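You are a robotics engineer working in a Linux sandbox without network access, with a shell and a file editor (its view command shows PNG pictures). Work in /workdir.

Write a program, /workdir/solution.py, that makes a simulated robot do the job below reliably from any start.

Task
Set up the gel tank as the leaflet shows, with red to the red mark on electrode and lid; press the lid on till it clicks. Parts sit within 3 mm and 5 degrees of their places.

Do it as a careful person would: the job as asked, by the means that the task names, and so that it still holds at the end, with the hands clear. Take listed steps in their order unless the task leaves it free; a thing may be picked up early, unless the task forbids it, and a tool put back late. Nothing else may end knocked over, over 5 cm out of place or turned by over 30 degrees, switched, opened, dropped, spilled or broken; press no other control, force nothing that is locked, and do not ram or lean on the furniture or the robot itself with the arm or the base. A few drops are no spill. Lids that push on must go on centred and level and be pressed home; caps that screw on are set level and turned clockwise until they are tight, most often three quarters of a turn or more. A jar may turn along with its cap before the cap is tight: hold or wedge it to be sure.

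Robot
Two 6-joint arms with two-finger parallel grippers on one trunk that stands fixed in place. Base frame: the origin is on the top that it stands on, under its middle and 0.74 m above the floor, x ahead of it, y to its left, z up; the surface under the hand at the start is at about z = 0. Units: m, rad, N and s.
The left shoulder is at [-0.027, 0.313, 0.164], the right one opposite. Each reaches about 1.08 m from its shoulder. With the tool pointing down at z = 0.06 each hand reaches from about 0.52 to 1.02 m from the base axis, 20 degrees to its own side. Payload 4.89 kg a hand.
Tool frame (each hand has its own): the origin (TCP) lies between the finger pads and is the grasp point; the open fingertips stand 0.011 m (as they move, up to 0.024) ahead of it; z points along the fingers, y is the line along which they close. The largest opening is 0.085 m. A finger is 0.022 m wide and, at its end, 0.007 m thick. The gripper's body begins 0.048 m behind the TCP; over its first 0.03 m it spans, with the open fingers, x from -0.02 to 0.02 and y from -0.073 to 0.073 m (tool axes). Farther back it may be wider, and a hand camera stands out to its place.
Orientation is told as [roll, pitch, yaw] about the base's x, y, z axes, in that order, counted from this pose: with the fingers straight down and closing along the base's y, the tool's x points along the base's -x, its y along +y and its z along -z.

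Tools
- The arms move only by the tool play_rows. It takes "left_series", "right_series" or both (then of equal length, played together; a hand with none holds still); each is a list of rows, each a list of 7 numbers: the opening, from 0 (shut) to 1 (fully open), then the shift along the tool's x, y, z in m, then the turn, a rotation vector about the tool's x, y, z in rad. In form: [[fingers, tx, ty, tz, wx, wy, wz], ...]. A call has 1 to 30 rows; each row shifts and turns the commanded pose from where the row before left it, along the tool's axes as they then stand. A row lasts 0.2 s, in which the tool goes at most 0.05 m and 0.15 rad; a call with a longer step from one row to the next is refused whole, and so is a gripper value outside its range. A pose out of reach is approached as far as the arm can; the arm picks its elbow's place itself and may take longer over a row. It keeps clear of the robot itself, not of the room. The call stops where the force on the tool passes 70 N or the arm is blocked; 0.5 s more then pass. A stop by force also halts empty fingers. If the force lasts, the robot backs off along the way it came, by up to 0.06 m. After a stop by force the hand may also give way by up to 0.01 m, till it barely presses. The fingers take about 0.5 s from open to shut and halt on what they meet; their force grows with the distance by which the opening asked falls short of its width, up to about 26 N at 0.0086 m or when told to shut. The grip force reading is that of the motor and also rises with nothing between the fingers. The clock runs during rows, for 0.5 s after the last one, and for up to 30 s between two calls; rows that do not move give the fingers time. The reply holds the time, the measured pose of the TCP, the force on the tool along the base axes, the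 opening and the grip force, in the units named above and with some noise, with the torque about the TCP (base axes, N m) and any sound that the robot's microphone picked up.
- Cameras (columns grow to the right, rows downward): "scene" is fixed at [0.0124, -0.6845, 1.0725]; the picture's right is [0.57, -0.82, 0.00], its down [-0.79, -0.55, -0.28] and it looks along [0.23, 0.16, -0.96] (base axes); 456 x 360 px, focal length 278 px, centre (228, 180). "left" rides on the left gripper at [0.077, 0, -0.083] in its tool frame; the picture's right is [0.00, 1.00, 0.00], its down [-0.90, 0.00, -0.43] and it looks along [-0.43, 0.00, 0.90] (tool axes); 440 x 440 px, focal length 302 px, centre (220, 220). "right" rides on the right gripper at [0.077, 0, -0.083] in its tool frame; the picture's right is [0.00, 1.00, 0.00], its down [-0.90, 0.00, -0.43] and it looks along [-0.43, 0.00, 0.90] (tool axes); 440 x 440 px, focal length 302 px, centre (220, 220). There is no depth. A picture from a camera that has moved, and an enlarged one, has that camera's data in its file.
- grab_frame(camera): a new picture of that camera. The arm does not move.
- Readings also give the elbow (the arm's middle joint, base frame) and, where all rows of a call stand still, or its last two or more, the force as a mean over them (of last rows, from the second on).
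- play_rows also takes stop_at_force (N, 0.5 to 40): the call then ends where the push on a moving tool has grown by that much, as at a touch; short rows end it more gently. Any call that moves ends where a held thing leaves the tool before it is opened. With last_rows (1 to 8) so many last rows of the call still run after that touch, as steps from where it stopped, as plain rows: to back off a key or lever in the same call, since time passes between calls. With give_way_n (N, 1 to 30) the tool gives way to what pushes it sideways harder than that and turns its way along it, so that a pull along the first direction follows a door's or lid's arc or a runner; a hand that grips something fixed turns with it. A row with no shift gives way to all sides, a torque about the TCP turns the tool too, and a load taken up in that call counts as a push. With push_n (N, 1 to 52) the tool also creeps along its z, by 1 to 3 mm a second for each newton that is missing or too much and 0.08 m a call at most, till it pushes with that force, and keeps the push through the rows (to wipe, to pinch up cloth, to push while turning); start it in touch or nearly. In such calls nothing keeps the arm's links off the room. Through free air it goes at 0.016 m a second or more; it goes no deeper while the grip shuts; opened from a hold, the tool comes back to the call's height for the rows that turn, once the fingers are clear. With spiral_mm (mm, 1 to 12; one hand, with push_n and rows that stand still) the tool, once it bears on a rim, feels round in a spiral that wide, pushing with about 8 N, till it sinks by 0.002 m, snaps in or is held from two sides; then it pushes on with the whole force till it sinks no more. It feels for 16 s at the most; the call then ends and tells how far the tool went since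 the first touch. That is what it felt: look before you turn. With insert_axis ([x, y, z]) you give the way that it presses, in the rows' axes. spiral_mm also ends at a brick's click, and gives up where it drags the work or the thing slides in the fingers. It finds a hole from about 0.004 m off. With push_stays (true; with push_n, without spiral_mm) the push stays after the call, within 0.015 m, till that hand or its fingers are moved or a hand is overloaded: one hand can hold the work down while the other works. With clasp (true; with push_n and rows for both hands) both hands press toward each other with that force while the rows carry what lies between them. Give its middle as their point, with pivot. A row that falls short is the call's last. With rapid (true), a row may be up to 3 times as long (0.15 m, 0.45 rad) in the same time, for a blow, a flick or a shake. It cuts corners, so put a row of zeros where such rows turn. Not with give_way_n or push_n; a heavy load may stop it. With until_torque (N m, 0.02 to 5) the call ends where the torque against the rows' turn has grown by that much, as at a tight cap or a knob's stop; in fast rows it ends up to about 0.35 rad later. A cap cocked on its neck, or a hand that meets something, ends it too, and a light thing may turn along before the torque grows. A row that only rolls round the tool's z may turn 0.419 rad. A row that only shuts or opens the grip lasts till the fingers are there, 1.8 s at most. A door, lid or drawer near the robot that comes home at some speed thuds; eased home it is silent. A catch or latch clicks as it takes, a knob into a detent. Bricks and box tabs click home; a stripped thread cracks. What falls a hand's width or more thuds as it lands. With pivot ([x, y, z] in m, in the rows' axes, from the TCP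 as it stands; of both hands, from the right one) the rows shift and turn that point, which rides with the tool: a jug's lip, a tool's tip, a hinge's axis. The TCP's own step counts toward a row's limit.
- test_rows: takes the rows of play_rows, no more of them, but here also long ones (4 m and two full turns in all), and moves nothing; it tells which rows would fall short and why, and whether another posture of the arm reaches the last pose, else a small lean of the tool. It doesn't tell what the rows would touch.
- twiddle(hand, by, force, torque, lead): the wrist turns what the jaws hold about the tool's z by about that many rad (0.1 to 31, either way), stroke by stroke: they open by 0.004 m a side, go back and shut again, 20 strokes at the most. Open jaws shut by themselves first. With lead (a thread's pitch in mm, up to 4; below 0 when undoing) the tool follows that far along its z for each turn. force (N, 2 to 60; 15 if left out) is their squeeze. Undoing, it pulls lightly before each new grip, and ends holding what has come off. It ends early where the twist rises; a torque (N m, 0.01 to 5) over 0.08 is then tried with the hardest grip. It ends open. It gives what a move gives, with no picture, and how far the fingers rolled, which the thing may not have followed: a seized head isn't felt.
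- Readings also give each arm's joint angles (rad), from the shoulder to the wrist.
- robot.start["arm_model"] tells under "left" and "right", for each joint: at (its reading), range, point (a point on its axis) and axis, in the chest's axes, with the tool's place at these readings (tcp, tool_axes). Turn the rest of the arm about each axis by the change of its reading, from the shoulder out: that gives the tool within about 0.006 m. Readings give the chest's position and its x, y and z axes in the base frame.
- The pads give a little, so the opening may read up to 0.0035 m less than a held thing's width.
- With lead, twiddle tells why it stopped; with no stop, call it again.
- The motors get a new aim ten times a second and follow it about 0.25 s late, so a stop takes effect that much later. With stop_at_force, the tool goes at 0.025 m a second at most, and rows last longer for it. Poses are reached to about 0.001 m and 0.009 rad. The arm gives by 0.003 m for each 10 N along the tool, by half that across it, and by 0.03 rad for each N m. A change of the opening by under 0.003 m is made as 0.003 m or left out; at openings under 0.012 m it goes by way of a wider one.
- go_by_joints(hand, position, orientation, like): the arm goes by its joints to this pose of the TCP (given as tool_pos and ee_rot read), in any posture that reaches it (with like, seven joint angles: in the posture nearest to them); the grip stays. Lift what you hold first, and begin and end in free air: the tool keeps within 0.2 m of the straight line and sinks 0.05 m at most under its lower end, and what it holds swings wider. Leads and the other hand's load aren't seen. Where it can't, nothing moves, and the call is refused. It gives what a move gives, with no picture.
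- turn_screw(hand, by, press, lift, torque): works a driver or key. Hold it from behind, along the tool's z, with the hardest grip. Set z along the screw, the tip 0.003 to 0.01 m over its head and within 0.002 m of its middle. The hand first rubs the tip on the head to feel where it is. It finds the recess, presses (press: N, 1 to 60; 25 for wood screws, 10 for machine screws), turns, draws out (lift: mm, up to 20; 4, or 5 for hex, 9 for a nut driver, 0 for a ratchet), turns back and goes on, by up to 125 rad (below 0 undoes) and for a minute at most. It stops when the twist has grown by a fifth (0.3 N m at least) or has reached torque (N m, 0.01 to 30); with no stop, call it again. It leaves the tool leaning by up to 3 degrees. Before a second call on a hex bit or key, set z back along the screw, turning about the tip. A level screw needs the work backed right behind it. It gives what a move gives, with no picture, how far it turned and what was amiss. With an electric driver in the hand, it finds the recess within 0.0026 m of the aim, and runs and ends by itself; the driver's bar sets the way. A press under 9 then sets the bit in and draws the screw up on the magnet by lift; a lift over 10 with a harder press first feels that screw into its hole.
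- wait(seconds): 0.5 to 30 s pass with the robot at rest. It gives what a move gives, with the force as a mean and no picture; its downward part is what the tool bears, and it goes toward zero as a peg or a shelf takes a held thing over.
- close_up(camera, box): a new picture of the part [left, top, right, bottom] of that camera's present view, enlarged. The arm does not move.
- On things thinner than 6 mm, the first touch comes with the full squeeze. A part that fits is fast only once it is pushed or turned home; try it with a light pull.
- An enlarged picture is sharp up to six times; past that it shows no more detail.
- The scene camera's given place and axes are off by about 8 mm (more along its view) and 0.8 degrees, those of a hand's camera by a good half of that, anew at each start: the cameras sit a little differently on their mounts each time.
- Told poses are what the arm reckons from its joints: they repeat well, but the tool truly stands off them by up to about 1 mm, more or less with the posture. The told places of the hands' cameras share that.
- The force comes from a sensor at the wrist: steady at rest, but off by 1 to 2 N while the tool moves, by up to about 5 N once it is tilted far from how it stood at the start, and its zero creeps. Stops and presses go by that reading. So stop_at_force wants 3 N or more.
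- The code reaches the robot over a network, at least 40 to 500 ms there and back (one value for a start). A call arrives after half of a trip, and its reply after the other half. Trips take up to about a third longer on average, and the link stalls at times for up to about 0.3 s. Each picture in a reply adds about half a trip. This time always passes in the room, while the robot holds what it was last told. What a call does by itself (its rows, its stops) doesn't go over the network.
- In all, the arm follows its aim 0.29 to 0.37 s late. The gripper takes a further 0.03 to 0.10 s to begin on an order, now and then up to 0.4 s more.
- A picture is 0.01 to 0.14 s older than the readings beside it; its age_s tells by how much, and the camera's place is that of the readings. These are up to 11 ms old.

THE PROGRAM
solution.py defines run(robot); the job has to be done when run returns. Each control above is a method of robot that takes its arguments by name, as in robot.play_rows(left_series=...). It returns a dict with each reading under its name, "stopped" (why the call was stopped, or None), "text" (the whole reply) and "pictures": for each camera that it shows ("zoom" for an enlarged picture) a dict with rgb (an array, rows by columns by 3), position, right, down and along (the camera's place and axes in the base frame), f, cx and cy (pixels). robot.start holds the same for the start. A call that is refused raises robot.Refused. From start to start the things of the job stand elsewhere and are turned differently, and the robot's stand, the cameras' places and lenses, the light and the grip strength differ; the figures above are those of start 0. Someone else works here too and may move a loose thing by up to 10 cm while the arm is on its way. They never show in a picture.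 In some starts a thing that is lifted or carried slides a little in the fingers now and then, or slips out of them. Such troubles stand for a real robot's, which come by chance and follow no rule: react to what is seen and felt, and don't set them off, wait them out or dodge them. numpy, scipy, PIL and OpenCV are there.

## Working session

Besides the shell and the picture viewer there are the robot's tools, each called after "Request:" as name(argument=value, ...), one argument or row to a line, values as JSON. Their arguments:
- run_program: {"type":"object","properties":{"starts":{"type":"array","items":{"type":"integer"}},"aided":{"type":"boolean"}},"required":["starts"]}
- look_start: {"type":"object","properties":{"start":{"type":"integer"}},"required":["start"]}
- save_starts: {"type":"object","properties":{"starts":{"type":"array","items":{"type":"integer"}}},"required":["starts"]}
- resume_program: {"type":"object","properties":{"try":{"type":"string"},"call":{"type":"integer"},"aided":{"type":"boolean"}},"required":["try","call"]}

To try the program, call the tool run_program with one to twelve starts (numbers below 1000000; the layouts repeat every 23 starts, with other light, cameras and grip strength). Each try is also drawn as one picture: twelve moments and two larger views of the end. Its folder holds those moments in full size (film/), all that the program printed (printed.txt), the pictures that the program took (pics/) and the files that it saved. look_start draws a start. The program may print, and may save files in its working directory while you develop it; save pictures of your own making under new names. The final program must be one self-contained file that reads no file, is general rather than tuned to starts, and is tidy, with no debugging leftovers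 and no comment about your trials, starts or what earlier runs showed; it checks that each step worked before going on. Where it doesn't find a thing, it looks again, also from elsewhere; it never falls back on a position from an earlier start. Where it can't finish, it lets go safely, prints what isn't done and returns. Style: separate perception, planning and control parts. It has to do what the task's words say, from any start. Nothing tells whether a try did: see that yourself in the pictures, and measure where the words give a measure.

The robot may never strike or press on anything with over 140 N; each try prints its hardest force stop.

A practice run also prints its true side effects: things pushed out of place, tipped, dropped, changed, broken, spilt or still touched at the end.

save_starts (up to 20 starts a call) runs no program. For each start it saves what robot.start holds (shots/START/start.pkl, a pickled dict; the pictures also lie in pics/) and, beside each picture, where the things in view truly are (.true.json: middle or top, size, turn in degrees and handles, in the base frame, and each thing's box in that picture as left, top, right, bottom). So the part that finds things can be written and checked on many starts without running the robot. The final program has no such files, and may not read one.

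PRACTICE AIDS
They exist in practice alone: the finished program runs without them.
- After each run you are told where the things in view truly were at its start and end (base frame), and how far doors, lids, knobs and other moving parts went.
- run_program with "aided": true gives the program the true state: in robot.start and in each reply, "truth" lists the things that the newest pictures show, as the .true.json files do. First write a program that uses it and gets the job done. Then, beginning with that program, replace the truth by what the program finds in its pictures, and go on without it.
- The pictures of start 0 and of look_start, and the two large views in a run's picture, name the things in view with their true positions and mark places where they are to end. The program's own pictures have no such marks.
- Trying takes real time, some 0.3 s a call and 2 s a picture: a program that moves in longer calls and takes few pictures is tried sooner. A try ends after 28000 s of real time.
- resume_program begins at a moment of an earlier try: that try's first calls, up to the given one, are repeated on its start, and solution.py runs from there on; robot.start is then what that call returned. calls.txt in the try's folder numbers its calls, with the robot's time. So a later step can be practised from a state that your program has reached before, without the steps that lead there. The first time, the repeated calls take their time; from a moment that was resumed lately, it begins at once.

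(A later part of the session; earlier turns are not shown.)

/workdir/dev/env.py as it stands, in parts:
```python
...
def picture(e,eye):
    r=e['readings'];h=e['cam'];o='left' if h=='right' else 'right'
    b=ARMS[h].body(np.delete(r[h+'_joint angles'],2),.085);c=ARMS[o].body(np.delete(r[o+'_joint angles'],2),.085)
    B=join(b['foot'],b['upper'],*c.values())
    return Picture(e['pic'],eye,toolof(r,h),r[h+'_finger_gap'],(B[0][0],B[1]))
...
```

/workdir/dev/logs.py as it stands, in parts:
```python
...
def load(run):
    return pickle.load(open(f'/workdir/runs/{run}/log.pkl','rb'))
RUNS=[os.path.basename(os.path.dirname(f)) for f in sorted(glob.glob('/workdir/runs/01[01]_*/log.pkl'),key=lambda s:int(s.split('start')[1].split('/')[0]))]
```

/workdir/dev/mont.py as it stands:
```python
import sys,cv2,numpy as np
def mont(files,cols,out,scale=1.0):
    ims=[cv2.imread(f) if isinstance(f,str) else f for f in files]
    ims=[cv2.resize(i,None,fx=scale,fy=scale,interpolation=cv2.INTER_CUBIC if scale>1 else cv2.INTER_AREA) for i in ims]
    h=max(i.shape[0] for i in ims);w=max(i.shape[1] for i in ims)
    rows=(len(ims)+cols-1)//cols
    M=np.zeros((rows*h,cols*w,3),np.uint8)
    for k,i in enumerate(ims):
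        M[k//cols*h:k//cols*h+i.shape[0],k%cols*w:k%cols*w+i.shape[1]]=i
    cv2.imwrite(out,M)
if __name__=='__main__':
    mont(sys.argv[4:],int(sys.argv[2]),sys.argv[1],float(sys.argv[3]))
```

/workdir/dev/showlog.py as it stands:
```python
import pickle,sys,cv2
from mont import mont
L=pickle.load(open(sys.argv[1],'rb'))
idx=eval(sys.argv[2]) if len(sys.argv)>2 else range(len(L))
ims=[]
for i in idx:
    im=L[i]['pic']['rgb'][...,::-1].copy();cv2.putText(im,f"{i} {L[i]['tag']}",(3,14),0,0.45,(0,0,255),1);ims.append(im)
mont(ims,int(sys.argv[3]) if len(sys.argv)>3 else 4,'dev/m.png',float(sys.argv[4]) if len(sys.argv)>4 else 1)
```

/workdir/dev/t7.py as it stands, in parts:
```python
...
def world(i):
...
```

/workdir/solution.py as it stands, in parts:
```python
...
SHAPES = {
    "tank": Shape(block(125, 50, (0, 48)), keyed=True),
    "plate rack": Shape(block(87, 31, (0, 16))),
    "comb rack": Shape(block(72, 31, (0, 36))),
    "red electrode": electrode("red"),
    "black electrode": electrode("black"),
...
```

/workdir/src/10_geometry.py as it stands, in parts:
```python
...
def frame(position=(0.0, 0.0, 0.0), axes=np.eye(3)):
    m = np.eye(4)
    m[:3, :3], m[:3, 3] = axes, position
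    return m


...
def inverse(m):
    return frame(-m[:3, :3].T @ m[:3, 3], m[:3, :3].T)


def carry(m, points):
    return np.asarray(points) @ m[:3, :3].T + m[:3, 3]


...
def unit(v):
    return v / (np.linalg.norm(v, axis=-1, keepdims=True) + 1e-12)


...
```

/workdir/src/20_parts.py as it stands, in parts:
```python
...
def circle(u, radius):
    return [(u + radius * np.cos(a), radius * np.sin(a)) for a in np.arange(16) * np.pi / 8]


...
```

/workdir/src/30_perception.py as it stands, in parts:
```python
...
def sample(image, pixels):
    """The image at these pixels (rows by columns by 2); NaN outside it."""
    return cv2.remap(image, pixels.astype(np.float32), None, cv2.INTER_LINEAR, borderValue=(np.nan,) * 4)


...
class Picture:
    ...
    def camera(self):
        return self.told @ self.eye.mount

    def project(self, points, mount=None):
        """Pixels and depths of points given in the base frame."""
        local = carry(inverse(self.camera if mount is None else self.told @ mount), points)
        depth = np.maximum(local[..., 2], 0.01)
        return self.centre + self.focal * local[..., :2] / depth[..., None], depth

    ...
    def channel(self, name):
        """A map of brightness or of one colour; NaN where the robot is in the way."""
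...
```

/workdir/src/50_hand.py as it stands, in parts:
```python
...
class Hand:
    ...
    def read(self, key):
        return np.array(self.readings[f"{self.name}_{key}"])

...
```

View /workdir/start0/pics/000_scene.png

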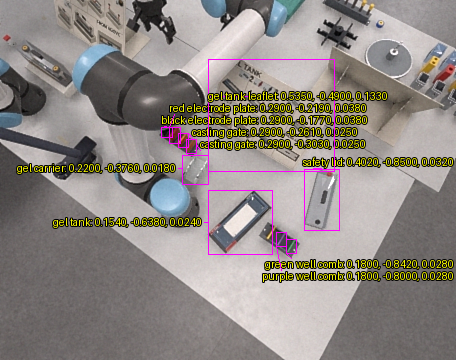

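```bash
cd /workdir && export OMP_NUM_THREADS=1 OPENBLAS_NUM_THREADS=1; cat dev/logs.py; cat dev/p1.py dev/p4.py dev/p5.py dev/p6.py dev/p7.py; cd dev; python3 - <<'E'
import pickle
L=pickle.load(open('/workdir/runs/011_start2/log.pkl','rb'))
print([(i,e['tag']) for i,e in enumerate(L)])
E
cd ..; PYTHONPATH=dev python3 dev/showlog.py runs/011_start2/log.pkl "[0,5,9,14,15,16,17,18,19,20,21,22]" 4 0.9; cat runs/011_start*/printed.txt | grep -E "LOST|MOVED|\[\(" | grep -v truth | head -40
```

```text
import pickle,glob,os
def load(run):
    return pickle.load(open(f'/workdir/runs/{run}/log.pkl','rb'))
RUNS=[os.path.basename(os.path.dirname(f)) for f in sorted(glob.glob('/workdir/runs/01[01]_*/log.pkl'),key=lambda s:int(s.split('start')[1].split('/')[0]))]
UPTO=45;exec(open('/workdir/dev/env.py').read())
for r in RUNS[int(sys.argv[1])::2]:
    L=load(r);eye=Eye();T=[e for e in L if e['tag']=='calib'][0]['places']
    eye.whites=[bench_white(e['pic']['rgb']) for e in L if e['tag']=='survey']
    S=[picture(e,eye) for e in L if e['tag']=='survey']
    mid=np.mean([T[k][:2,3] for k in('tank','lid','carrier','plate rack','comb rack')],axis=0)
    t=time.time();B=Bench(S,mid,.8,.008,{});F=B.search('leaflet',3)
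    print(r,'leaflet %.1fs'%(time.time()-t),[(round(float(s),2),err(p,T['leaflet']).round().tolist()) for s,p in F] if 'leaflet' in T else F[0][0])
    t=time.time();B=Bench(S,mid,.6,.004,{'leaflet':F[0][1]});F=B.search('tank',2)
    print('   tank %.1fs'%(time.time()-t),[(round(float(s),2),err(p,T['tank']).round().tolist()) for s,p in F])
    C=[picture(e,eye) for e in L if e['tag']=='calib']
    t=time.time();s=calibrate(eye,F[0][1],S+C,{})
    print('   calib %.1fs'%(time.time()-t),err(s.pose,T['tank']),round(s.support,2),s.count,eye.mount[:3,3]*1e3,turn_vector(eye.mount[:3,:3])*1e3)
    pickle.dump((eye.whites,eye.mount,s.pose),open(f'/workdir/dev/cal_{r}.pkl','wb'))
UPTO=45;exec(open('/workdir/dev/p3.py').read().split("if __name__")[0])
for r in RUNS[int(sys.argv[1])::2]:
    L,eye,tank=setup(r);T=[e for e in L if e['tag']=='calib'][0]['places']
    S=[picture(e,eye) for e in L if e['tag'] in('survey','calib')]
    mid=np.mean([T[k][:2,3] for k in('tank','lid','carrier','plate rack','comb rack')],axis=0)
    B=Bench(S,mid,.6,.003,{'leaflet':T['leaflet']});print(r,'tank',((tank-T['tank'])[:3,3]*1e3))
    for k in('plate rack','comb rack','lid','carrier'):
        t=time.time();F=B.search(k,3);t=time.time()-t;out=[]
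        for sc,p in F:
            s=fit(k,p,S,flat(.003,.04),{'tank':tank})
            d=np.linalg.norm((s.pose-T[k])[:2,3])
            out.append('%s%.2f/%.2f/%d'%('*' if d<.01 else ' ',sc,s.support,s.count)+(' %s %.1f'%((s.pose-T[k])[:3,3]*1e3,err(s.pose,T[k],True)[3]) if d<.01 else ''))
        print('   %-10s %.1fs'%(k,t),' | '.join(out))
UPTO=45;exec(open('/workdir/dev/p3.py').read().split("if __name__")[0])
ims=[]
for r in RUNS:
    L,eye,tank=setup(r);T=[e for e in L if e['tag']=='calib'][0]['places']
    S=[picture(e,eye) for e in L if e['tag'] in('survey','calib')]
    B=Bench(S,T[sys.argv[1]][:2,3],.15,.0015,{'leaflet':T['leaflet']})
    g=B.map('light',.046);w=B.map('warm',.046);rd=B.map('red',.054)
    a=np.nan_to_num((g+1.5)*130).clip(0,255).astype('u1');b=np.nan_to_num(w*4000+128).clip(0,255).astype('u1')
    im=np.dstack([np.hstack([a,b])]*3);im[:,:len(a),2]=np.maximum(a,np.nan_to_num(rd)*255)
    cv2.putText(im,r[4:],(3,14),0,.45,(0,255,255));ims.append(im)
mont(ims,4,'/workdir/dev/m.png')
UPTO=45;exec(open('/workdir/dev/p3.py').read().split("if __name__")[0])
ims=[]
for r in RUNS:
    L,eye,tank=setup(r);T=[e for e in L if e['tag']=='calib'][0]['places']
    S=[picture(e,eye) for e in L if e['tag'] in('survey',)]
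    mid=np.mean([T[k][:2,3] for k in('tank','lid','carrier','plate rack','comb rack')],axis=0)
    B=Bench(S,mid,.8,.008,{});F=B.search('leaflet',3);out=[]
    for sc,p in F:
        s=fit('leaflet',p,S,flat(.008,.04),{});out.append('%.1f/%.2f/%d %s'%(sc,s.support,s.count,err(s.pose,T['leaflet']).round(1)))
    print(r,' | '.join(out))
    if r[9:] in sys.argv[1:]: ims+=[draw(p,{'leaflet':T['leaflet']},scale=1.15) for p in S]
mont(ims,3,'/workdir/dev/m.png')
UPTO=45;exec(open('/workdir/dev/p3.py').read().split("if __name__")[0])
D={r:setup(r) for r in RUNS}
for thing in sys.argv[1:]:
    items=[];print('==',thing)
    for r,(L,eye,tank) in D.items():
        T0=[e for e in L if e['tag']=='calib'][0]['places'];sh=frame((tank-T0['tank'])[:3,3])
        for e in L:
            if e['tag']=='lookz '+thing:
                T={k:sh@v for k,v in e['places'].items()};p=picture(e,eye);O={k:v for k,v in T.items() if k!=thing}
                items.append((p,T[thing],O));s=fit(thing,T[thing],[p],flat(.002,.02),O)
                print('%.2f/%d'%(s.support,s.count),err(s.pose,T[thing]).round(1),end=' ')
    print();groups(thing,items,(.002,.002,.0005,.002,.002,.02),key)
[(0, 'survey'), (1, 'scene'), (2, 'surveyz'), (3, 'surveyz'), (4, 'surveyz'), (5, 'survey'), (6, 'surveyz'), (7, 'surveyz'), (8, 'surveyz'), (9, 'survey'), (10, 'scene'), (11, 'surveyz'), (12, 'surveyz'), (13, 'surveyz'), (14, 'calib'), (15, 'calib'), (16, 'calib'), (17, 'look red electrode'), (18, 'lookz red electrode'), (19, 'gripped red electrode'), (20, 'hover red electrode'), (21, 'hoverz red electrode'), (22, 'placed red electrode'), (23, 'look black electrode'), (24, 'lookz black electrode'), (25, 'gripped black electrode'), (26, 'hover black electrode'), (27, 'hoverz black electrode'), (28, 'placed black electrode'),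 (29, 'look carrier'), (30, 'lookz carrier'), (31, 'gripped carrier'), (32, 'hover carrier'), (33, 'hoverz carrier'), (34, 'placed carrier'), (35, 'look first gate'), (36, 'lookz first gate'), (37, 'gripped first gate'), (38, 'hover first gate'), (39, 'hoverz first gate'), (40, 'placed first gate'), (41, 'look second gate'), (42, 'lookz second gate'), (43, 'gripped second gate'), (44, 'hover second gate'), (45, 'hoverz second gate'), (46, 'placed second gate'), (47, 'look purple comb'), (48, 'lookz purple comb'), (49, 'gripped purple comb'), (50, 'hover purple comb'), (51, 'hoverz purple comb'), (52, 'placed purple comb'), (53, 'look yellow comb'), (54, 'lookz yellow comb'), (55, 'gripped yellow comb'), (56, 'hover yellow comb'), (57, 'hoverz yellow comb'), (58, 'placed yellow comb'), (59, 'look green comb'), (60, 'lookz green comb'), (61, 'gripped green comb'), (62, 'hover green comb'), (63, 'hoverz green comb'), (64, 'placed green comb'), (65, 'look lid'), (66, 'lookz lid'), (67, 'gripped lid'), (68, 'hover lid'), (69, 'hoverz lid'), (70, 'placed lid'), (71, 'end')]
  press [ 0.2  0.3 -1.1] [ 0.7  8.8 22.5] 0.0141 None [('heard', 'snap')]
  press [0.  0.7 0.3] [-2.7 11.3 29.9] 0.014 None [('heard', 'snap')]
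MOVED lid [ 0.301 -0.849  0.   ] [ 0.349 -0.783  0.   ] 2.0 0 244.0 gripped lid
LOST carrier stopped in row 6 (left hand): the held thing left the tool;  None 99.8 [0.322 0.063 0.111] from [0.322 0.063 0.045]
[('gel carrier', [0.314, 0.059, 0.018], -52.0, 0), ('gel carrier', [0.314, 0.059, 0.018], -52.0, 0)]
LOST yellow comb stopped in row 5 (left hand): the held thing left the tool;  None 185.8 [0.656 0.416 0.12 ] from [0.656 0.416 0.057]
[('yellow well comb', [0.656, 0.416, 0.028], 45.0, 0), ('purple well comb', [0.439, 0.207, 0.029], -25.0, 90), ('yellow well comb', [0.656, 0.416, 0.028], 45.0, 0), ('purple well comb', [0.439, 0.207, 0.029], -25.0, 90)]
  press [0.4 0.  3.1] [-5.3  1.6 22.6] 0.014 None [('heard', 'snap')]
LOST purple comb stopped in row 6 (right hand): the held thing left the tool; None 187.8 [ 0.237 -0.8    0.138] from [ 0.237 -0.8    0.059]
[('purple well comb', [0.231, -0.796, 0.035], -99.0, 12), ('purple well comb', [0.231, -0.796, 0.035], -99.0, 12)]
  press [-0.4  0.1  6.1] [-11.3  25.6  21.7] 0.0141 None [('heard', 'snap')]
MOVED carrier [ 0.383 -0.399  0.   ] [ 0.367 -0.478  0.   ] 0.0 0 120.0 gripped carrier
  press [-1.1 -0.  -0.9] [-7.9 24.6 20.2] 0.0139 None [('heard', 'snap')]
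LOST carrier nopath None 97.4 [0.308 0.05  0.053] from [0.308 0.047 0.045]
[('gel carrier', [0.308, 0.049, 0.018], -8.0, 0), ('gel carrier', [0.308, 0.049, 0.018], -8.0, 0)]
  press [-0.7 -0.   0.5] [-4.1 -2.5 20.3] 0.0139 None [('heard', 'snap')]
  press [ 0.1 -0.2 -0.8] [-8.6  1.  26. ] 0.014 None [('heard', 'snap')]
  press [-0.1 -0.8  0.9] [-3.8  1.8 19.1] 0.0139 None [('heard', 'snap')]
  press [-0.1  0.6 -0.1] [-5.1 -0.3 19.2] 0.0141 None [('heard', 'snap')]
LOST red electrode stopped in row 1 (left hand): the held thing left the tool;  None 45.1 [0.268 0.183 0.146] from [0.268 0.183 0.065]
[('red electrode plate', [0.27, 0.181, 0.038], 45.0, 0), ('red electrode plate', [0.27, 0.181, 0.038], 45.0, 0)]Traceback (most recent call last):
  File "/workdir/dev/showlog.py", line 1, in <module>
    import pickle,sys,cv2
ModuleNotFoundError: No module named 'cv2'
```

View /workdir/dev/m.png

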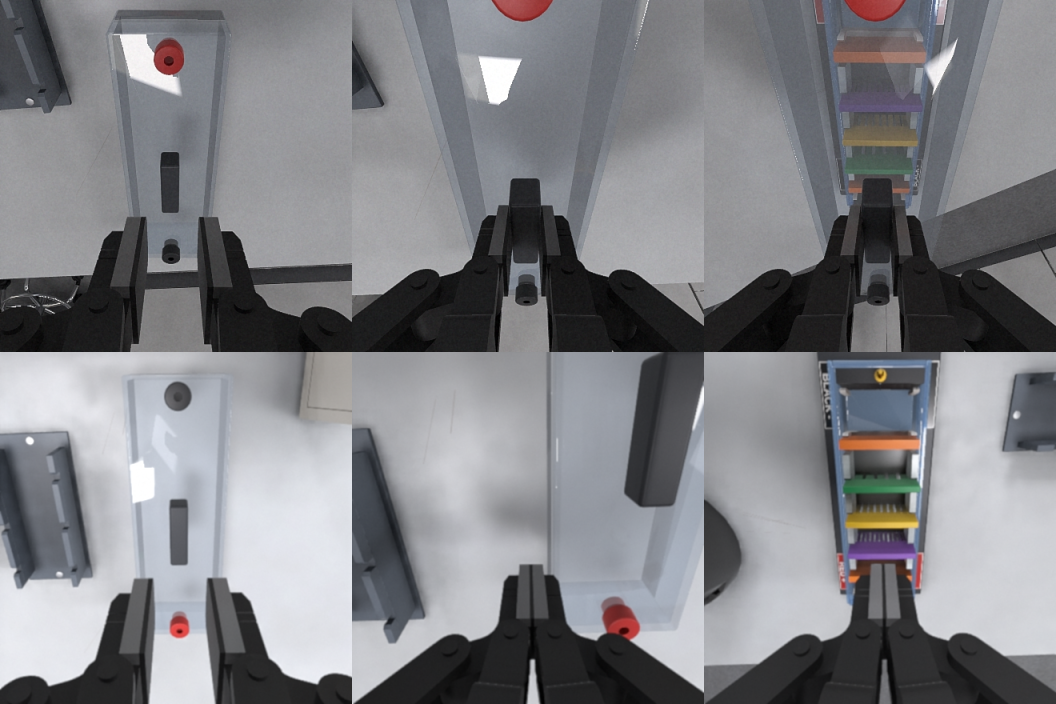

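```bash
cd /workdir && python3 dev/showlog.py runs/011_start2/log.pkl "[0,5,9,14,15,17,18,20,22,29,32,47]" 4 0.8; echo $PYTHONPATH
```

```text
(no output)
```

View /workdir/dev/m.png

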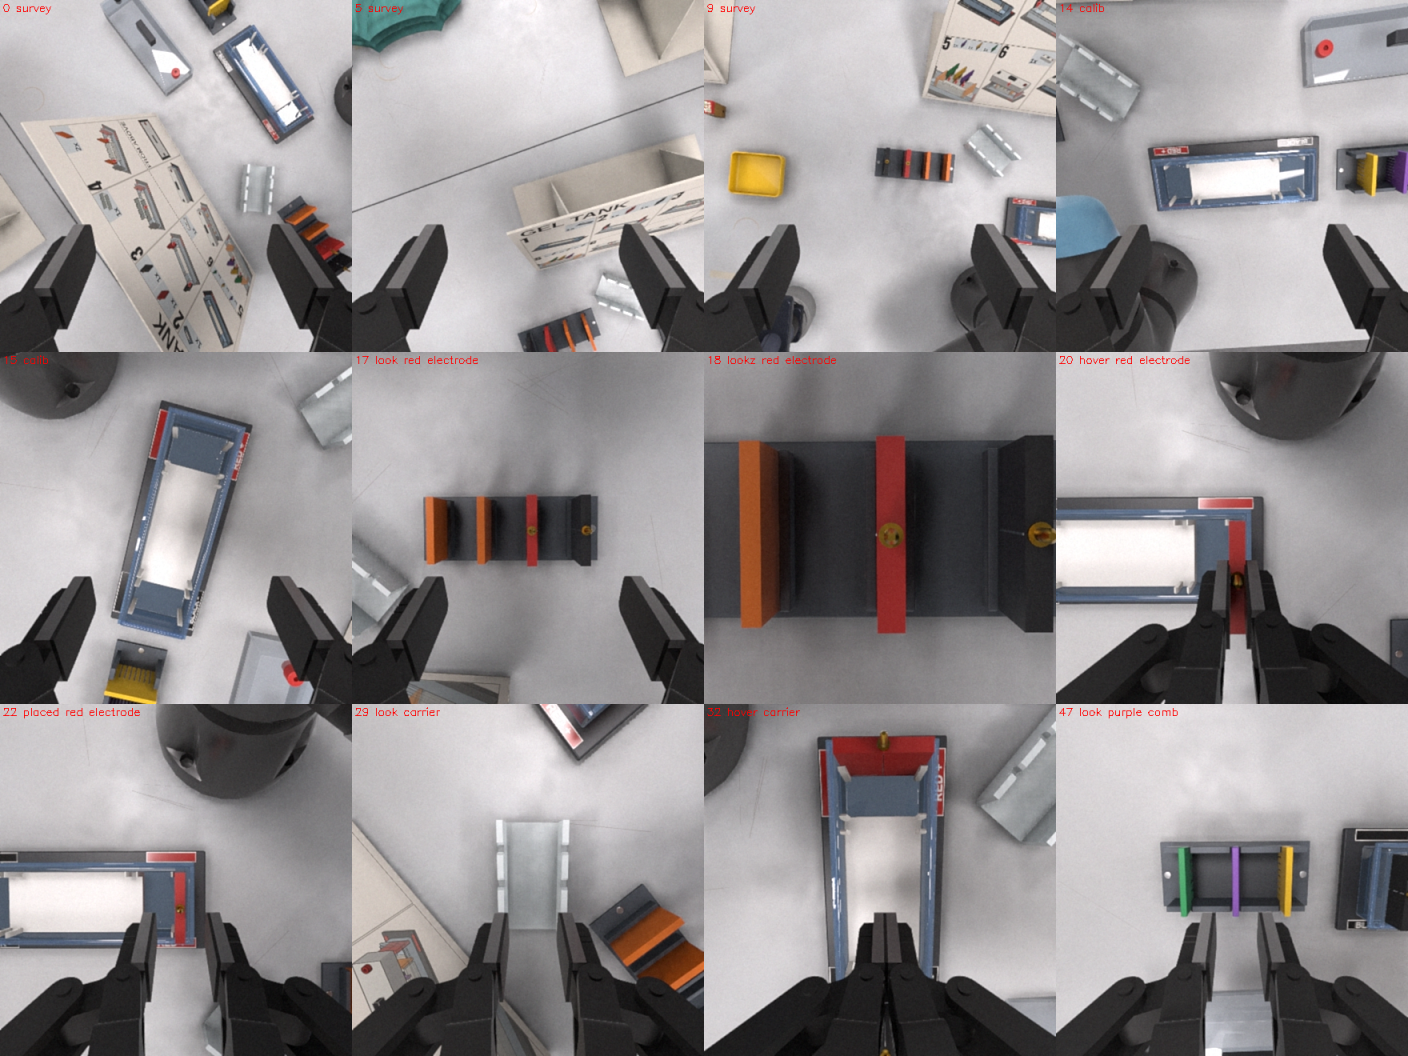

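```bash
cd /workdir && cat dev/leaf.py; ls runs/00[2-9]*; ls shots/0 shots/0/pics; ls pics | head; ls runs/005_start1/pics | head -30
```

```text
import json,pickle,numpy as np,cv2
from mont import mont
ims=[]
for i in range(30):
    t=[t for t in json.load(open(f'shots/{i}/pics/000_scene.true.json'))['things'] if t['name']=='gel tank leaflet']
    s=pickle.load(open(f'shots/{i}/start.pkl','rb'));P=s['pictures']['scene']
    if not t:
        ims.append(np.zeros((200,300,3),np.uint8));continue
    t=t[0];a=np.radians(t['yaw']);ex=np.array([np.cos(a),np.sin(a),0]);ey=np.array([-np.sin(a),np.cos(a),0]);c=np.array(t['centre']);c[2]=0
    U,V=np.meshgrid(np.linspace(-.22,.22,300),np.linspace(1,0,200))
    W=c+U[...,None]*ex+(-0.0965+V[...,None]*0.17)*ey+V[...,None]*np.array([0,0,0.265])
    d=W-P['position'];z=d@P['along']
    u=P['cx']+P['f']*(d@P['right'])/z;v=P['cy']+P['f']*(d@P['down'])/z
    im=cv2.remap(P['rgb'][...,::-1].copy(),u.astype('f4'),v.astype('f4'),cv2.INTER_CUBIC)
    cv2.putText(im,str(i),(250,20),0,0.7,(0,0,255),2)
    ims.append(im)
mont(ims,6,'dev/m.png')
runs/002_start1:
pics

runs/004_start1:
calls.txt
film
film.png
pics
printed.txt
solution.py

runs/005_start1:
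calls.txt
film
film.png
log.pkl
pics
printed.txt
solution.py

runs/006_start1:
calls.txt
film
film.png
log.pkl
pics
printed.txt
solution.py

runs/008_start1:
calls.txt
film
film.png
log.pkl
pics
printed.txt
solution.py

runs/009_start1:
calls.txt
film
film.png
log.pkl
pics
printed.txt
solution.py

runs/009_start6:
calls.txt
film
film.png
log.pkl
pics
printed.txt
solution.py
shots/0:
pics
start.pkl

shots/0/pics:
000_left.json
000_left.png
000_left.true.json
000_right.json
000_right.png
000_right.true.json
000_scene.json
000_scene.png
000_scene.true.json
000_left.json
000_left.png
000_right.json
000_right.png
000_scene.json
000_scene.png
005_left.json
005_left.png
006_left.json
006_left.png
007_zoom.json
007_zoom.png
008_zoom.json
008_zoom.png
009_zoom.json
009_zoom.png
011_left.json
011_left.png
013_zoom.json
013_zoom.png
015_left.json
015_left.png
016_zoom.json
016_zoom.png
019_left.json
019_left.png
020_zoom.json
020_zoom.png
021_zoom.json
021_zoom.png
```

```bash
cd /workdir && export OMP_NUM_THREADS=1 OPENBLAS_NUM_THREADS=1; cat > dev/leaf2.py <<'E'
UPTO=45;exec(open('/workdir/dev/env.py').read())
ims=[]
for r in RUNS:
    L=load(r);eye=Eye();eye.whites,eye.mount,tank=pickle.load(open(f'/workdir/dev/cal_{r}.pkl','rb'))
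    T=[e for e in L if e['tag']=='calib'][0]['places']['leaflet']
    U,V=np.meshgrid(np.linspace(-.21,.21,420),np.linspace(1,0,300))
    W=carry(T,np.dstack([U,V*.155,V*.265]));n=T[:3,:3]@unit(np.array([0,-.265,.155]))
    best=np.zeros(U.shape);im=np.zeros(U.shape+(3,),'u1')
    for e in L:
        if e['cam']=='scene': continue
        p=picture(e,eye);px,d=p.project(W)
        q=(unit(p.camera[:3,3]-W)@n)*(p.focal/d)**2*(d>.03)
        ok=np.isfinite(sample(p.channel('light'),px))&(q>best)
        im[ok]=cv2.remap(p.rgb[...,::-1].copy(),px.astype('f4'),None,cv2.INTER_CUBIC)[ok];best[ok]=q[ok]
    cv2.putText(im,r[4:],(300,20),0,.6,(0,0,255),2);ims.append(im)
mont(ims,4,'/workdir/dev/m.png')
E
python3 dev/leaf2.py
```

```text
(no output)
```

View /workdir/dev/m.png

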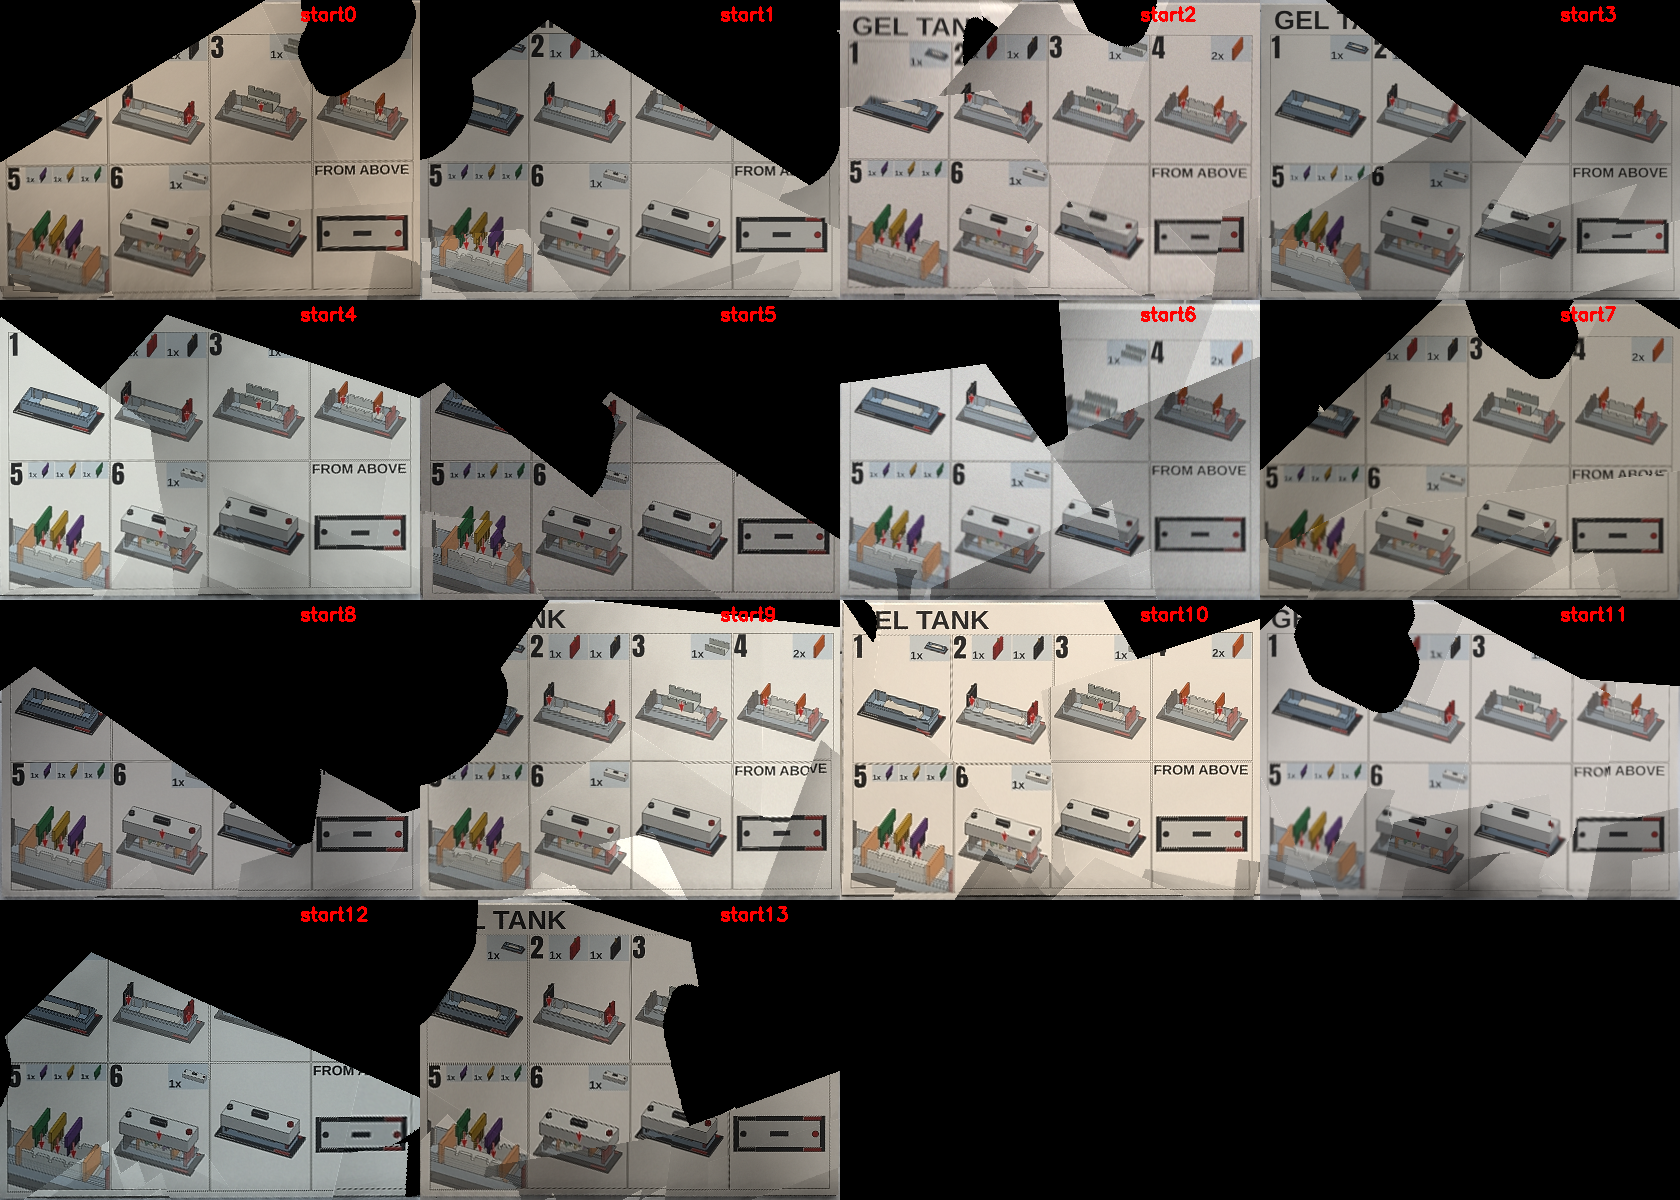

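```bash
cd /workdir && export OMP_NUM_THREADS=1 OPENBLAS_NUM_THREADS=1; cat > dev/mos.py <<'E'
UPTO=50;exec(open('/workdir/dev/t7.py').read().split("if __name__")[0])
ims=[]
for i in eval(sys.argv[1]):
    h,idle,places=world(i);P=h.robot.start['pictures']['scene'];focus=P['position']-P['along']*P['position'][2]/P['along'][2]
    t=np.arange(-.8,.8,.004);X,Y=np.meshgrid(focus[0]-t,focus[1]-t,indexing='ij');W=np.dstack([X,Y,0*X])
    d=W-P['position'];z=d@P['along'];u=P['cx']+P['f']*(d@P['right'])/z;v=P['cy']+P['f']*(d@P['down'])/z
    im=cv2.remap(P['rgb'][...,::-1].copy(),u.astype('f4'),v.astype('f4'),cv2.INTER_CUBIC)
    px=lambda p:np.c_[(focus[1]+.8-p[:,1])/.004,(focus[0]+.8-p[:,0])/.004].round().astype(np.int32)
    for k,pose in places.items():
        if k in('tank','lid','carrier','plate rack','comb rack','leaflet'):
            cv2.polylines(im,[cv2.convexHull(px(carry(pose,SHAPES[k].hull)))],True,(0,255,0),1)
    cv2.circle(im,(200,200),3,(0,0,255),-1);cv2.circle(im,tuple(px(h.arm.shoulder[None])[0].tolist()),4,(255,0,255),-1)
    far=max(np.linalg.norm(places[k][:2,3]-focus[:2]) for k in('tank','lid','carrier','plate rack','comb rack'))
    L=inverse(places['leaflet'])@frame(focus)
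    cv2.putText(im,'%d far %.2f leaf %.2f %.2f'%(i,far,L[0,3],L[1,3]),(3,14),0,.5,(0,255,255),1);ims.append(im)
mont(ims,4,'/workdir/dev/m.png')
E
python3 dev/mos.py "range(12)"; cp dev/m.png dev/m2.png; python3 dev/mos.py "range(12,23)"
```

```text
(no output)
```

View /workdir/dev/m2.png

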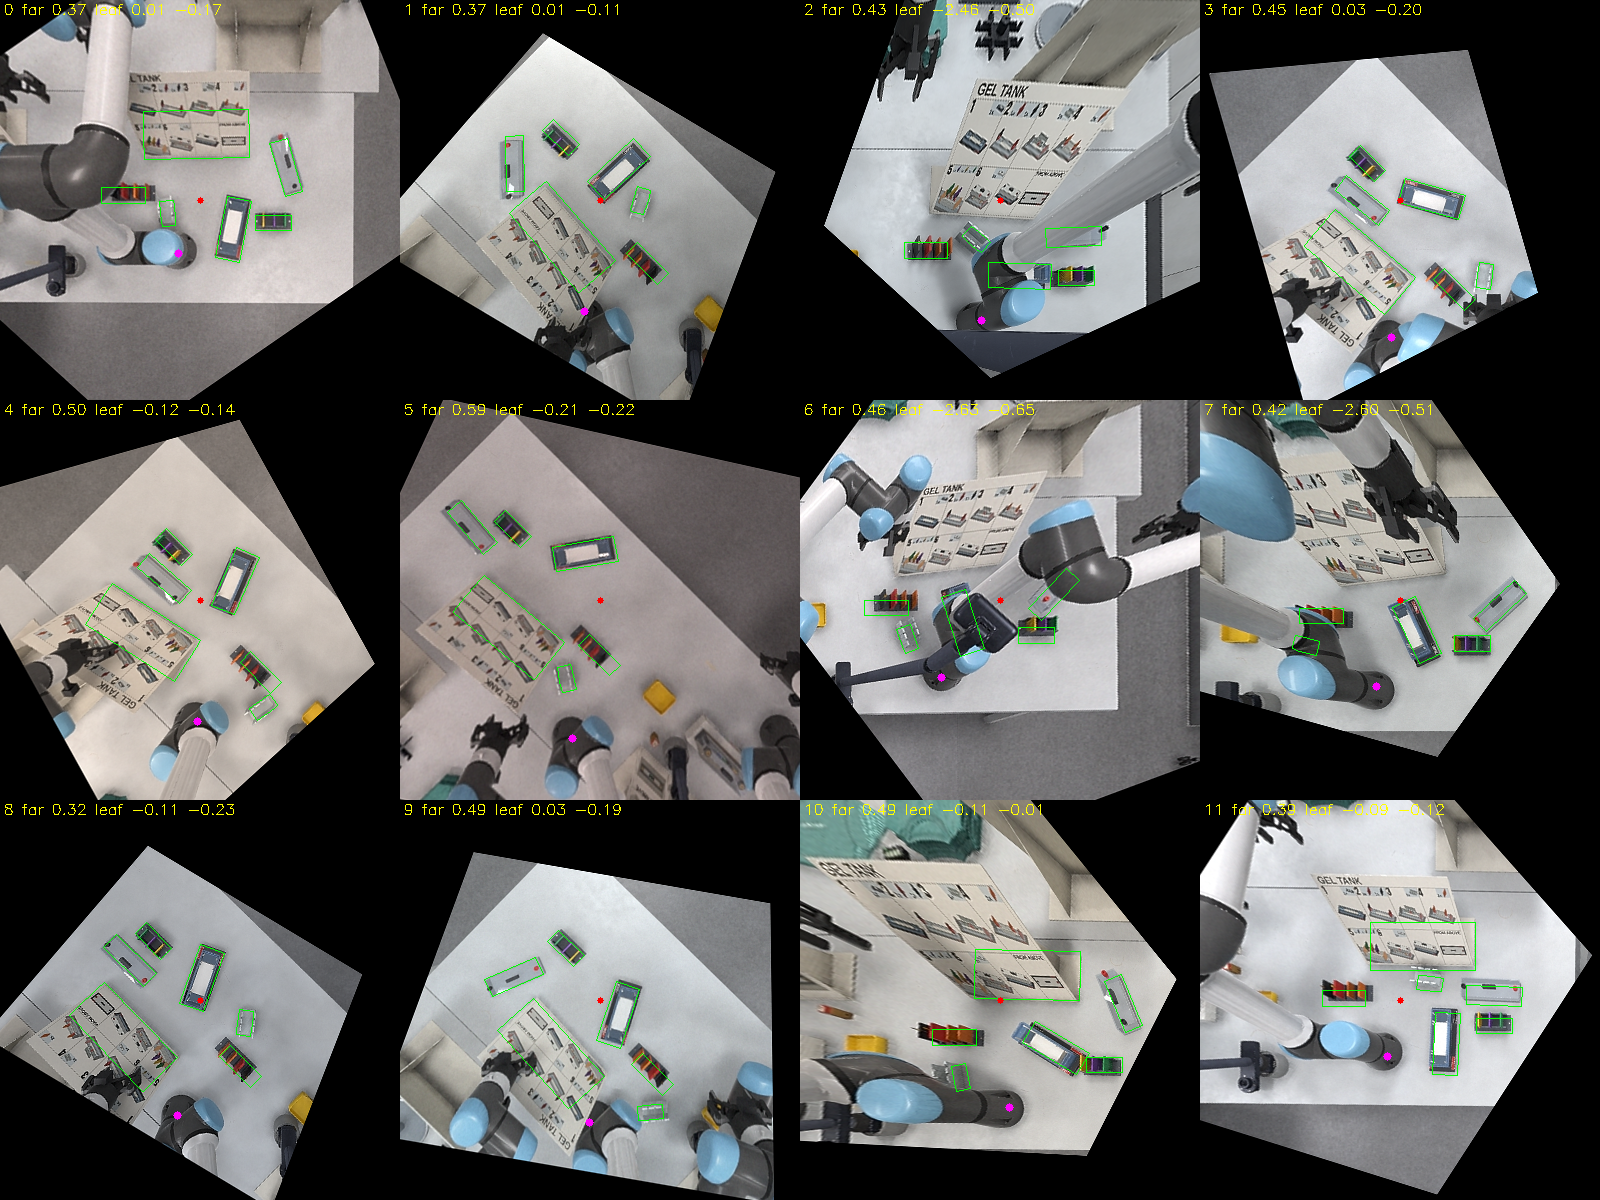

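View /workdir/dev/m.png

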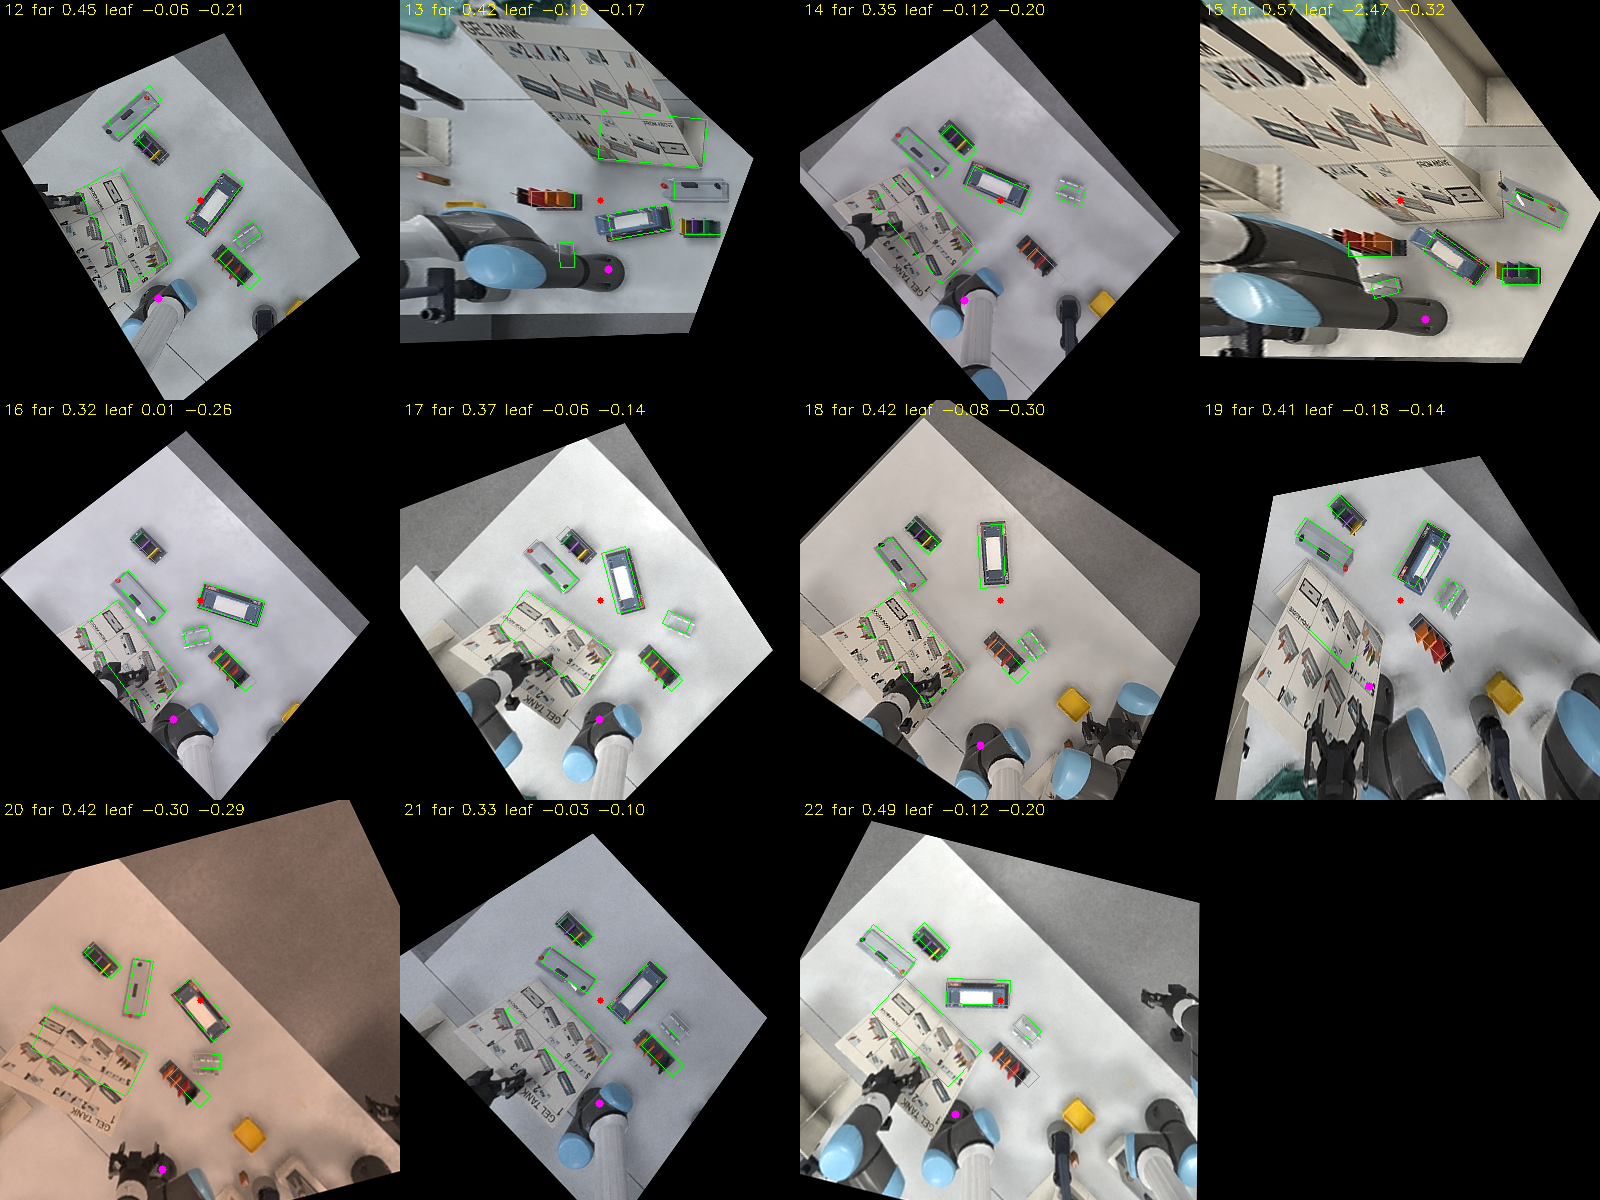

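```bash
cd /workdir && export OMP_NUM_THREADS=1 OPENBLAS_NUM_THREADS=1; (python3 dev/p4.py 0 > /tmp/a.txt &  python3 dev/p4.py 1 > /tmp/b.txt; wait); cat /tmp/a.txt /tmp/b.txt | cut -c1-150
```

```text
011_start0 tank [-0.41 -2.14 -0.25]
   plate rack 1.0s *22.30/0.91/155 [ 1.09 -1.64 -0.06] -0.0 |  17.64/0.41/170 |  15.31/0.39/191
   comb rack  0.7s *22.00/0.85/208 [ 0.49 -1.95 -0.2 ] 0.3 |  15.78/0.38/149 |  15.25/0.21/255
   lid        1.1s *25.93/0.81/300 [ 0.56 -2.05 -0.11] 0.4 |  19.79/0.17/777 |  17.54/0.12/844
   carrier    0.3s *46.59/0.74/984 [ 0.52 -1.95 -0.13] 0.3 |  35.87/0.48/1068 |  34.55/0.50/892
011_start2 tank [0.84 0.61 0.78]
   plate rack 1.0s *22.45/0.76/252 [0.88 1.38 0.28] -0.1 |  18.29/0.35/330 |  14.64/0.23/435
   comb rack  0.8s  15.81/0.54/108 |  14.00/0.28/93 | *14.00/0.83/177 [ 1.83 -0.39 -0.06] 0.5
   lid        1.1s *24.88/0.44/382 [2.02 7.79 0.05] 0.4 |  17.17/0.32/211 |  16.73/0.11/650
   carrier    0.3s *47.78/0.66/1758 [1.75 1.88 0.19] -0.2 |  38.40/0.45/1594 |  36.13/0.42/1843
011_start4 tank [-1.28 -0.78  0.93]
   plate rack 0.9s *19.39/0.70/141 [-2.28 -1.37  0.06] 0.3 |  16.55/0.29/227 |  13.40/0.10/244
   comb rack  0.8s *22.00/0.84/181 [-1.73  0.91  0.35] 0.2 |  14.40/0.27/179 |  12.95/0.44/113
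   lid        1.1s *28.70/0.72/440 [-1.04 -0.12  0.23] -0.2 |  17.34/0.13/772 |  16.31/0.18/394
   carrier    0.3s  20.22/0.15/1251 |  18.99/0.29/398 |  18.44/0.19/893
010_start6 tank [ 1.36  0.64 -0.16]
   plate rack 0.9s *22.64/0.74/258 [1.38 0.79 0.04] -0.2 |  17.91/0.28/357 |  14.30/0.13/323
   comb rack  0.7s *21.98/0.78/129 [ 1.36  1.12 -0.07] -0.1 |  14.06/0.21/145 |  13.62/0.46/104
   lid        1.0s *28.27/0.62/312 [ 0.43  1.27 -0.06] 0.3 |  17.87/0.10/882 |  17.44/0.11/869
   carrier    0.3s *43.60/0.71/580 [ 1.17  1.15 -0.23] 0.3 |  35.66/0.48/533 |  35.15/0.41/641
011_start8 tank [ 0.96  1.67 -0.07]
   plate rack 1.0s *22.57/0.87/165 [ 0.87  1.01 -0.07] 0.2 |  17.80/0.34/236 |  15.67/0.31/226
   comb rack  0.8s *22.00/0.84/137 [1.17 0.9  0.11] -0.1 |  14.39/0.20/210 |  12.17/0.40/100
   lid        1.1s *29.00/0.67/325 [ 1.45  1.79 -0.04] 0.3 |  17.82/0.13/917 |  17.80/0.12/945
   carrier    0.3s *47.41/0.75/1391 [0.44 0.83 0.03] 0.5 |  37.61/0.48/1507 |  36.63/0.54/1208
011_start10 tank [ 0.19 -1.57  0.16]
   plate rack 1.0s *22.98/0.81/260 [-0.2  -0.78  0.15] 0.2 |  17.91/0.44/278 |  15.49/0.25/194
   comb rack  0.8s *21.34/0.83/115 [ 0.01 -1.52  0.1 ] -0.0 |  14.01/0.26/144 |  13.55/0.70/79
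   lid        1.1s *26.65/0.86/214 [ 0.39 -2.17 -0.07] -0.5 |  17.98/0.17/684 |  16.21/0.30/323
   carrier    0.3s *32.79/0.72/572 [-1.08 -1.28  0.04] 0.6 |  28.37/0.44/729 |  23.37/0.56/425
011_start12 tank [-0.98 -0.69 -0.39]
   plate rack 1.0s *22.87/0.78/366 [-0.41 -1.12 -0.  ] -0.1 |  18.29/0.36/471 |  14.69/0.15/455
   comb rack  0.8s *21.68/0.80/136 [-0.16 -0.53  0.  ] -0.4 |  16.38/0.27/77 |  15.31/0.14/104
   lid        1.2s  17.80/0.10/880 |  17.36/0.11/881 |  16.17/0.16/810
   carrier    0.3s *48.00/0.79/2098 [-0.24 -0.93 -0.02] 0.3 |  37.65/0.53/2139 |  37.55/0.50/2085
010_start1 tank [ 0.82 -0.43 -0.21]
   plate rack 1.1s *23.03/0.82/76 [-0.24  0.24 -0.01] 0.0 |  17.88/0.48/83 |  14.93/0.25/120
   comb rack  0.8s *22.00/0.87/153 [-0.15  1.    0.16] 0.3 |  13.28/0.26/196 |  11.61/0.34/142
   lid        1.2s *28.14/0.68/220 [ 0.79 -0.15 -0.  ] -0.1 |  17.71/0.14/908 |  16.47/0.12/951
   carrier    0.3s *48.00/0.76/1478 [ 0.54 -0.42 -0.04] -0.4 |  37.33/0.54/1280 |  37.22/0.47/1617
011_start3 tank [ 0.32 -0.36 -0.65]
   plate rack 0.9s *23.20/0.85/235 [ 0.96 -0.09 -0.08] 0.0 |  15.73/0.47/269 |  14.87/0.30/227
   comb rack  0.8s *21.84/0.88/141 [ 0.12  0.29 -0.09] 0.1 |  13.88/0.24/159 |  13.05/0.31/186
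   lid        1.1s *28.17/0.67/761 [ 0.88 -0.77 -0.27] -0.3 |  16.95/0.13/378 |  16.89/0.09/841
   carrier    0.3s *48.00/0.70/767 [0.21 0.51 0.03] 0.0 |  36.71/0.42/847 |  36.32/0.48/657
011_start5 tank [ 1.94  0.85 -0.06]
   plate rack 0.9s *23.45/0.79/247 [0.62 0.2  0.03] 0.1 |  17.53/0.46/237 |  15.37/0.21/309
   comb rack  0.8s *16.00/0.88/75 [1.55 0.7  0.11] -0.3 |  11.94/0.40/80 |  11.42/0.09/110
   lid        1.1s  17.91/0.12/801 |  16.56/0.14/770 |  16.12/0.18/438
   carrier    0.3s *41.63/0.68/648 [-0.73  0.56  0.07] -0.4 |  36.87/0.45/791 |  30.42/0.52/497
011_start7 tank [-1.02  0.82 -0.15]
   plate rack 0.9s *22.72/0.82/124 [-1.13  1.69  0.24] 0.4 |  18.38/0.29/186 |  14.24/0.30/162
   comb rack  0.8s *21.70/0.85/154 [-0.13  0.39  0.03] 0.2 |  12.83/0.25/178 |  12.16/0.31/156
   lid        1.1s *26.48/0.75/194 [-0.67  1.4  -0.1 ] -0.6 |  16.79/0.15/522 |  16.69/0.30/183
   carrier    0.3s *47.16/0.74/312 [-0.51  1.25 -0.  ] 0.3 |  36.56/0.57/294 |  35.76/0.52/317
011_start9 tank [1.54 0.84 0.24]
   plate rack 1.0s *18.92/0.86/248 [1.74 0.6  0.  ] -0.0 |  18.38/0.45/254 |  17.36/0.45/239
   comb rack  0.8s *18.95/0.87/161 [1.28 2.14 0.05] 0.3 |  9.81/0.23/170 |  9.18/0.31/125
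   lid        1.1s *27.90/0.81/410 [2.04 2.43 0.01] -0.4 |  17.79/0.08/894 |  16.83/0.14/814
   carrier    0.3s  21.48/0.17/1376 |  20.73/0.30/403 |  19.52/0.26/635
011_start11 tank [ 0.49  0.96 -0.09]
   plate rack 1.0s *22.78/0.84/253 [-0.03  0.67  0.13] 0.1 |  18.27/0.51/271 |  15.32/0.20/256
   comb rack  0.8s *22.00/0.75/249 [0.67 1.39 0.13] 0.0 |  15.48/0.22/227 |  13.98/0.20/167
   lid        1.2s *28.74/0.62/343 [0.66 1.25 0.16] -0.2 |  17.81/0.11/437 |  16.44/0.10/757
   carrier    0.3s *48.00/0.65/1309 [0.69 1.78 0.38] -0.1 |  37.45/0.41/1333 |  36.50/0.42/1215
011_start13 tank [-0.26  1.41  0.39]
   plate rack 1.0s *22.72/0.75/322 [0.31 1.88 0.29] -0.0 |  18.00/0.35/404 |  16.29/0.30/328
   comb rack  0.8s *22.00/0.81/256 [0.42 0.93 0.16] 0.2 |  14.09/0.40/189 |  14.02/0.36/242
   lid        1.1s  20.34/0.12/880 | *19.97/0.64/443 [-1.09  0.89  0.  ] -1.2 |  16.98/0.16/829
   carrier    0.3s *44.68/0.80/491 [0.07 1.09 0.08] -0.2 |  34.31/0.60/398 |  32.60/0.40/561
```

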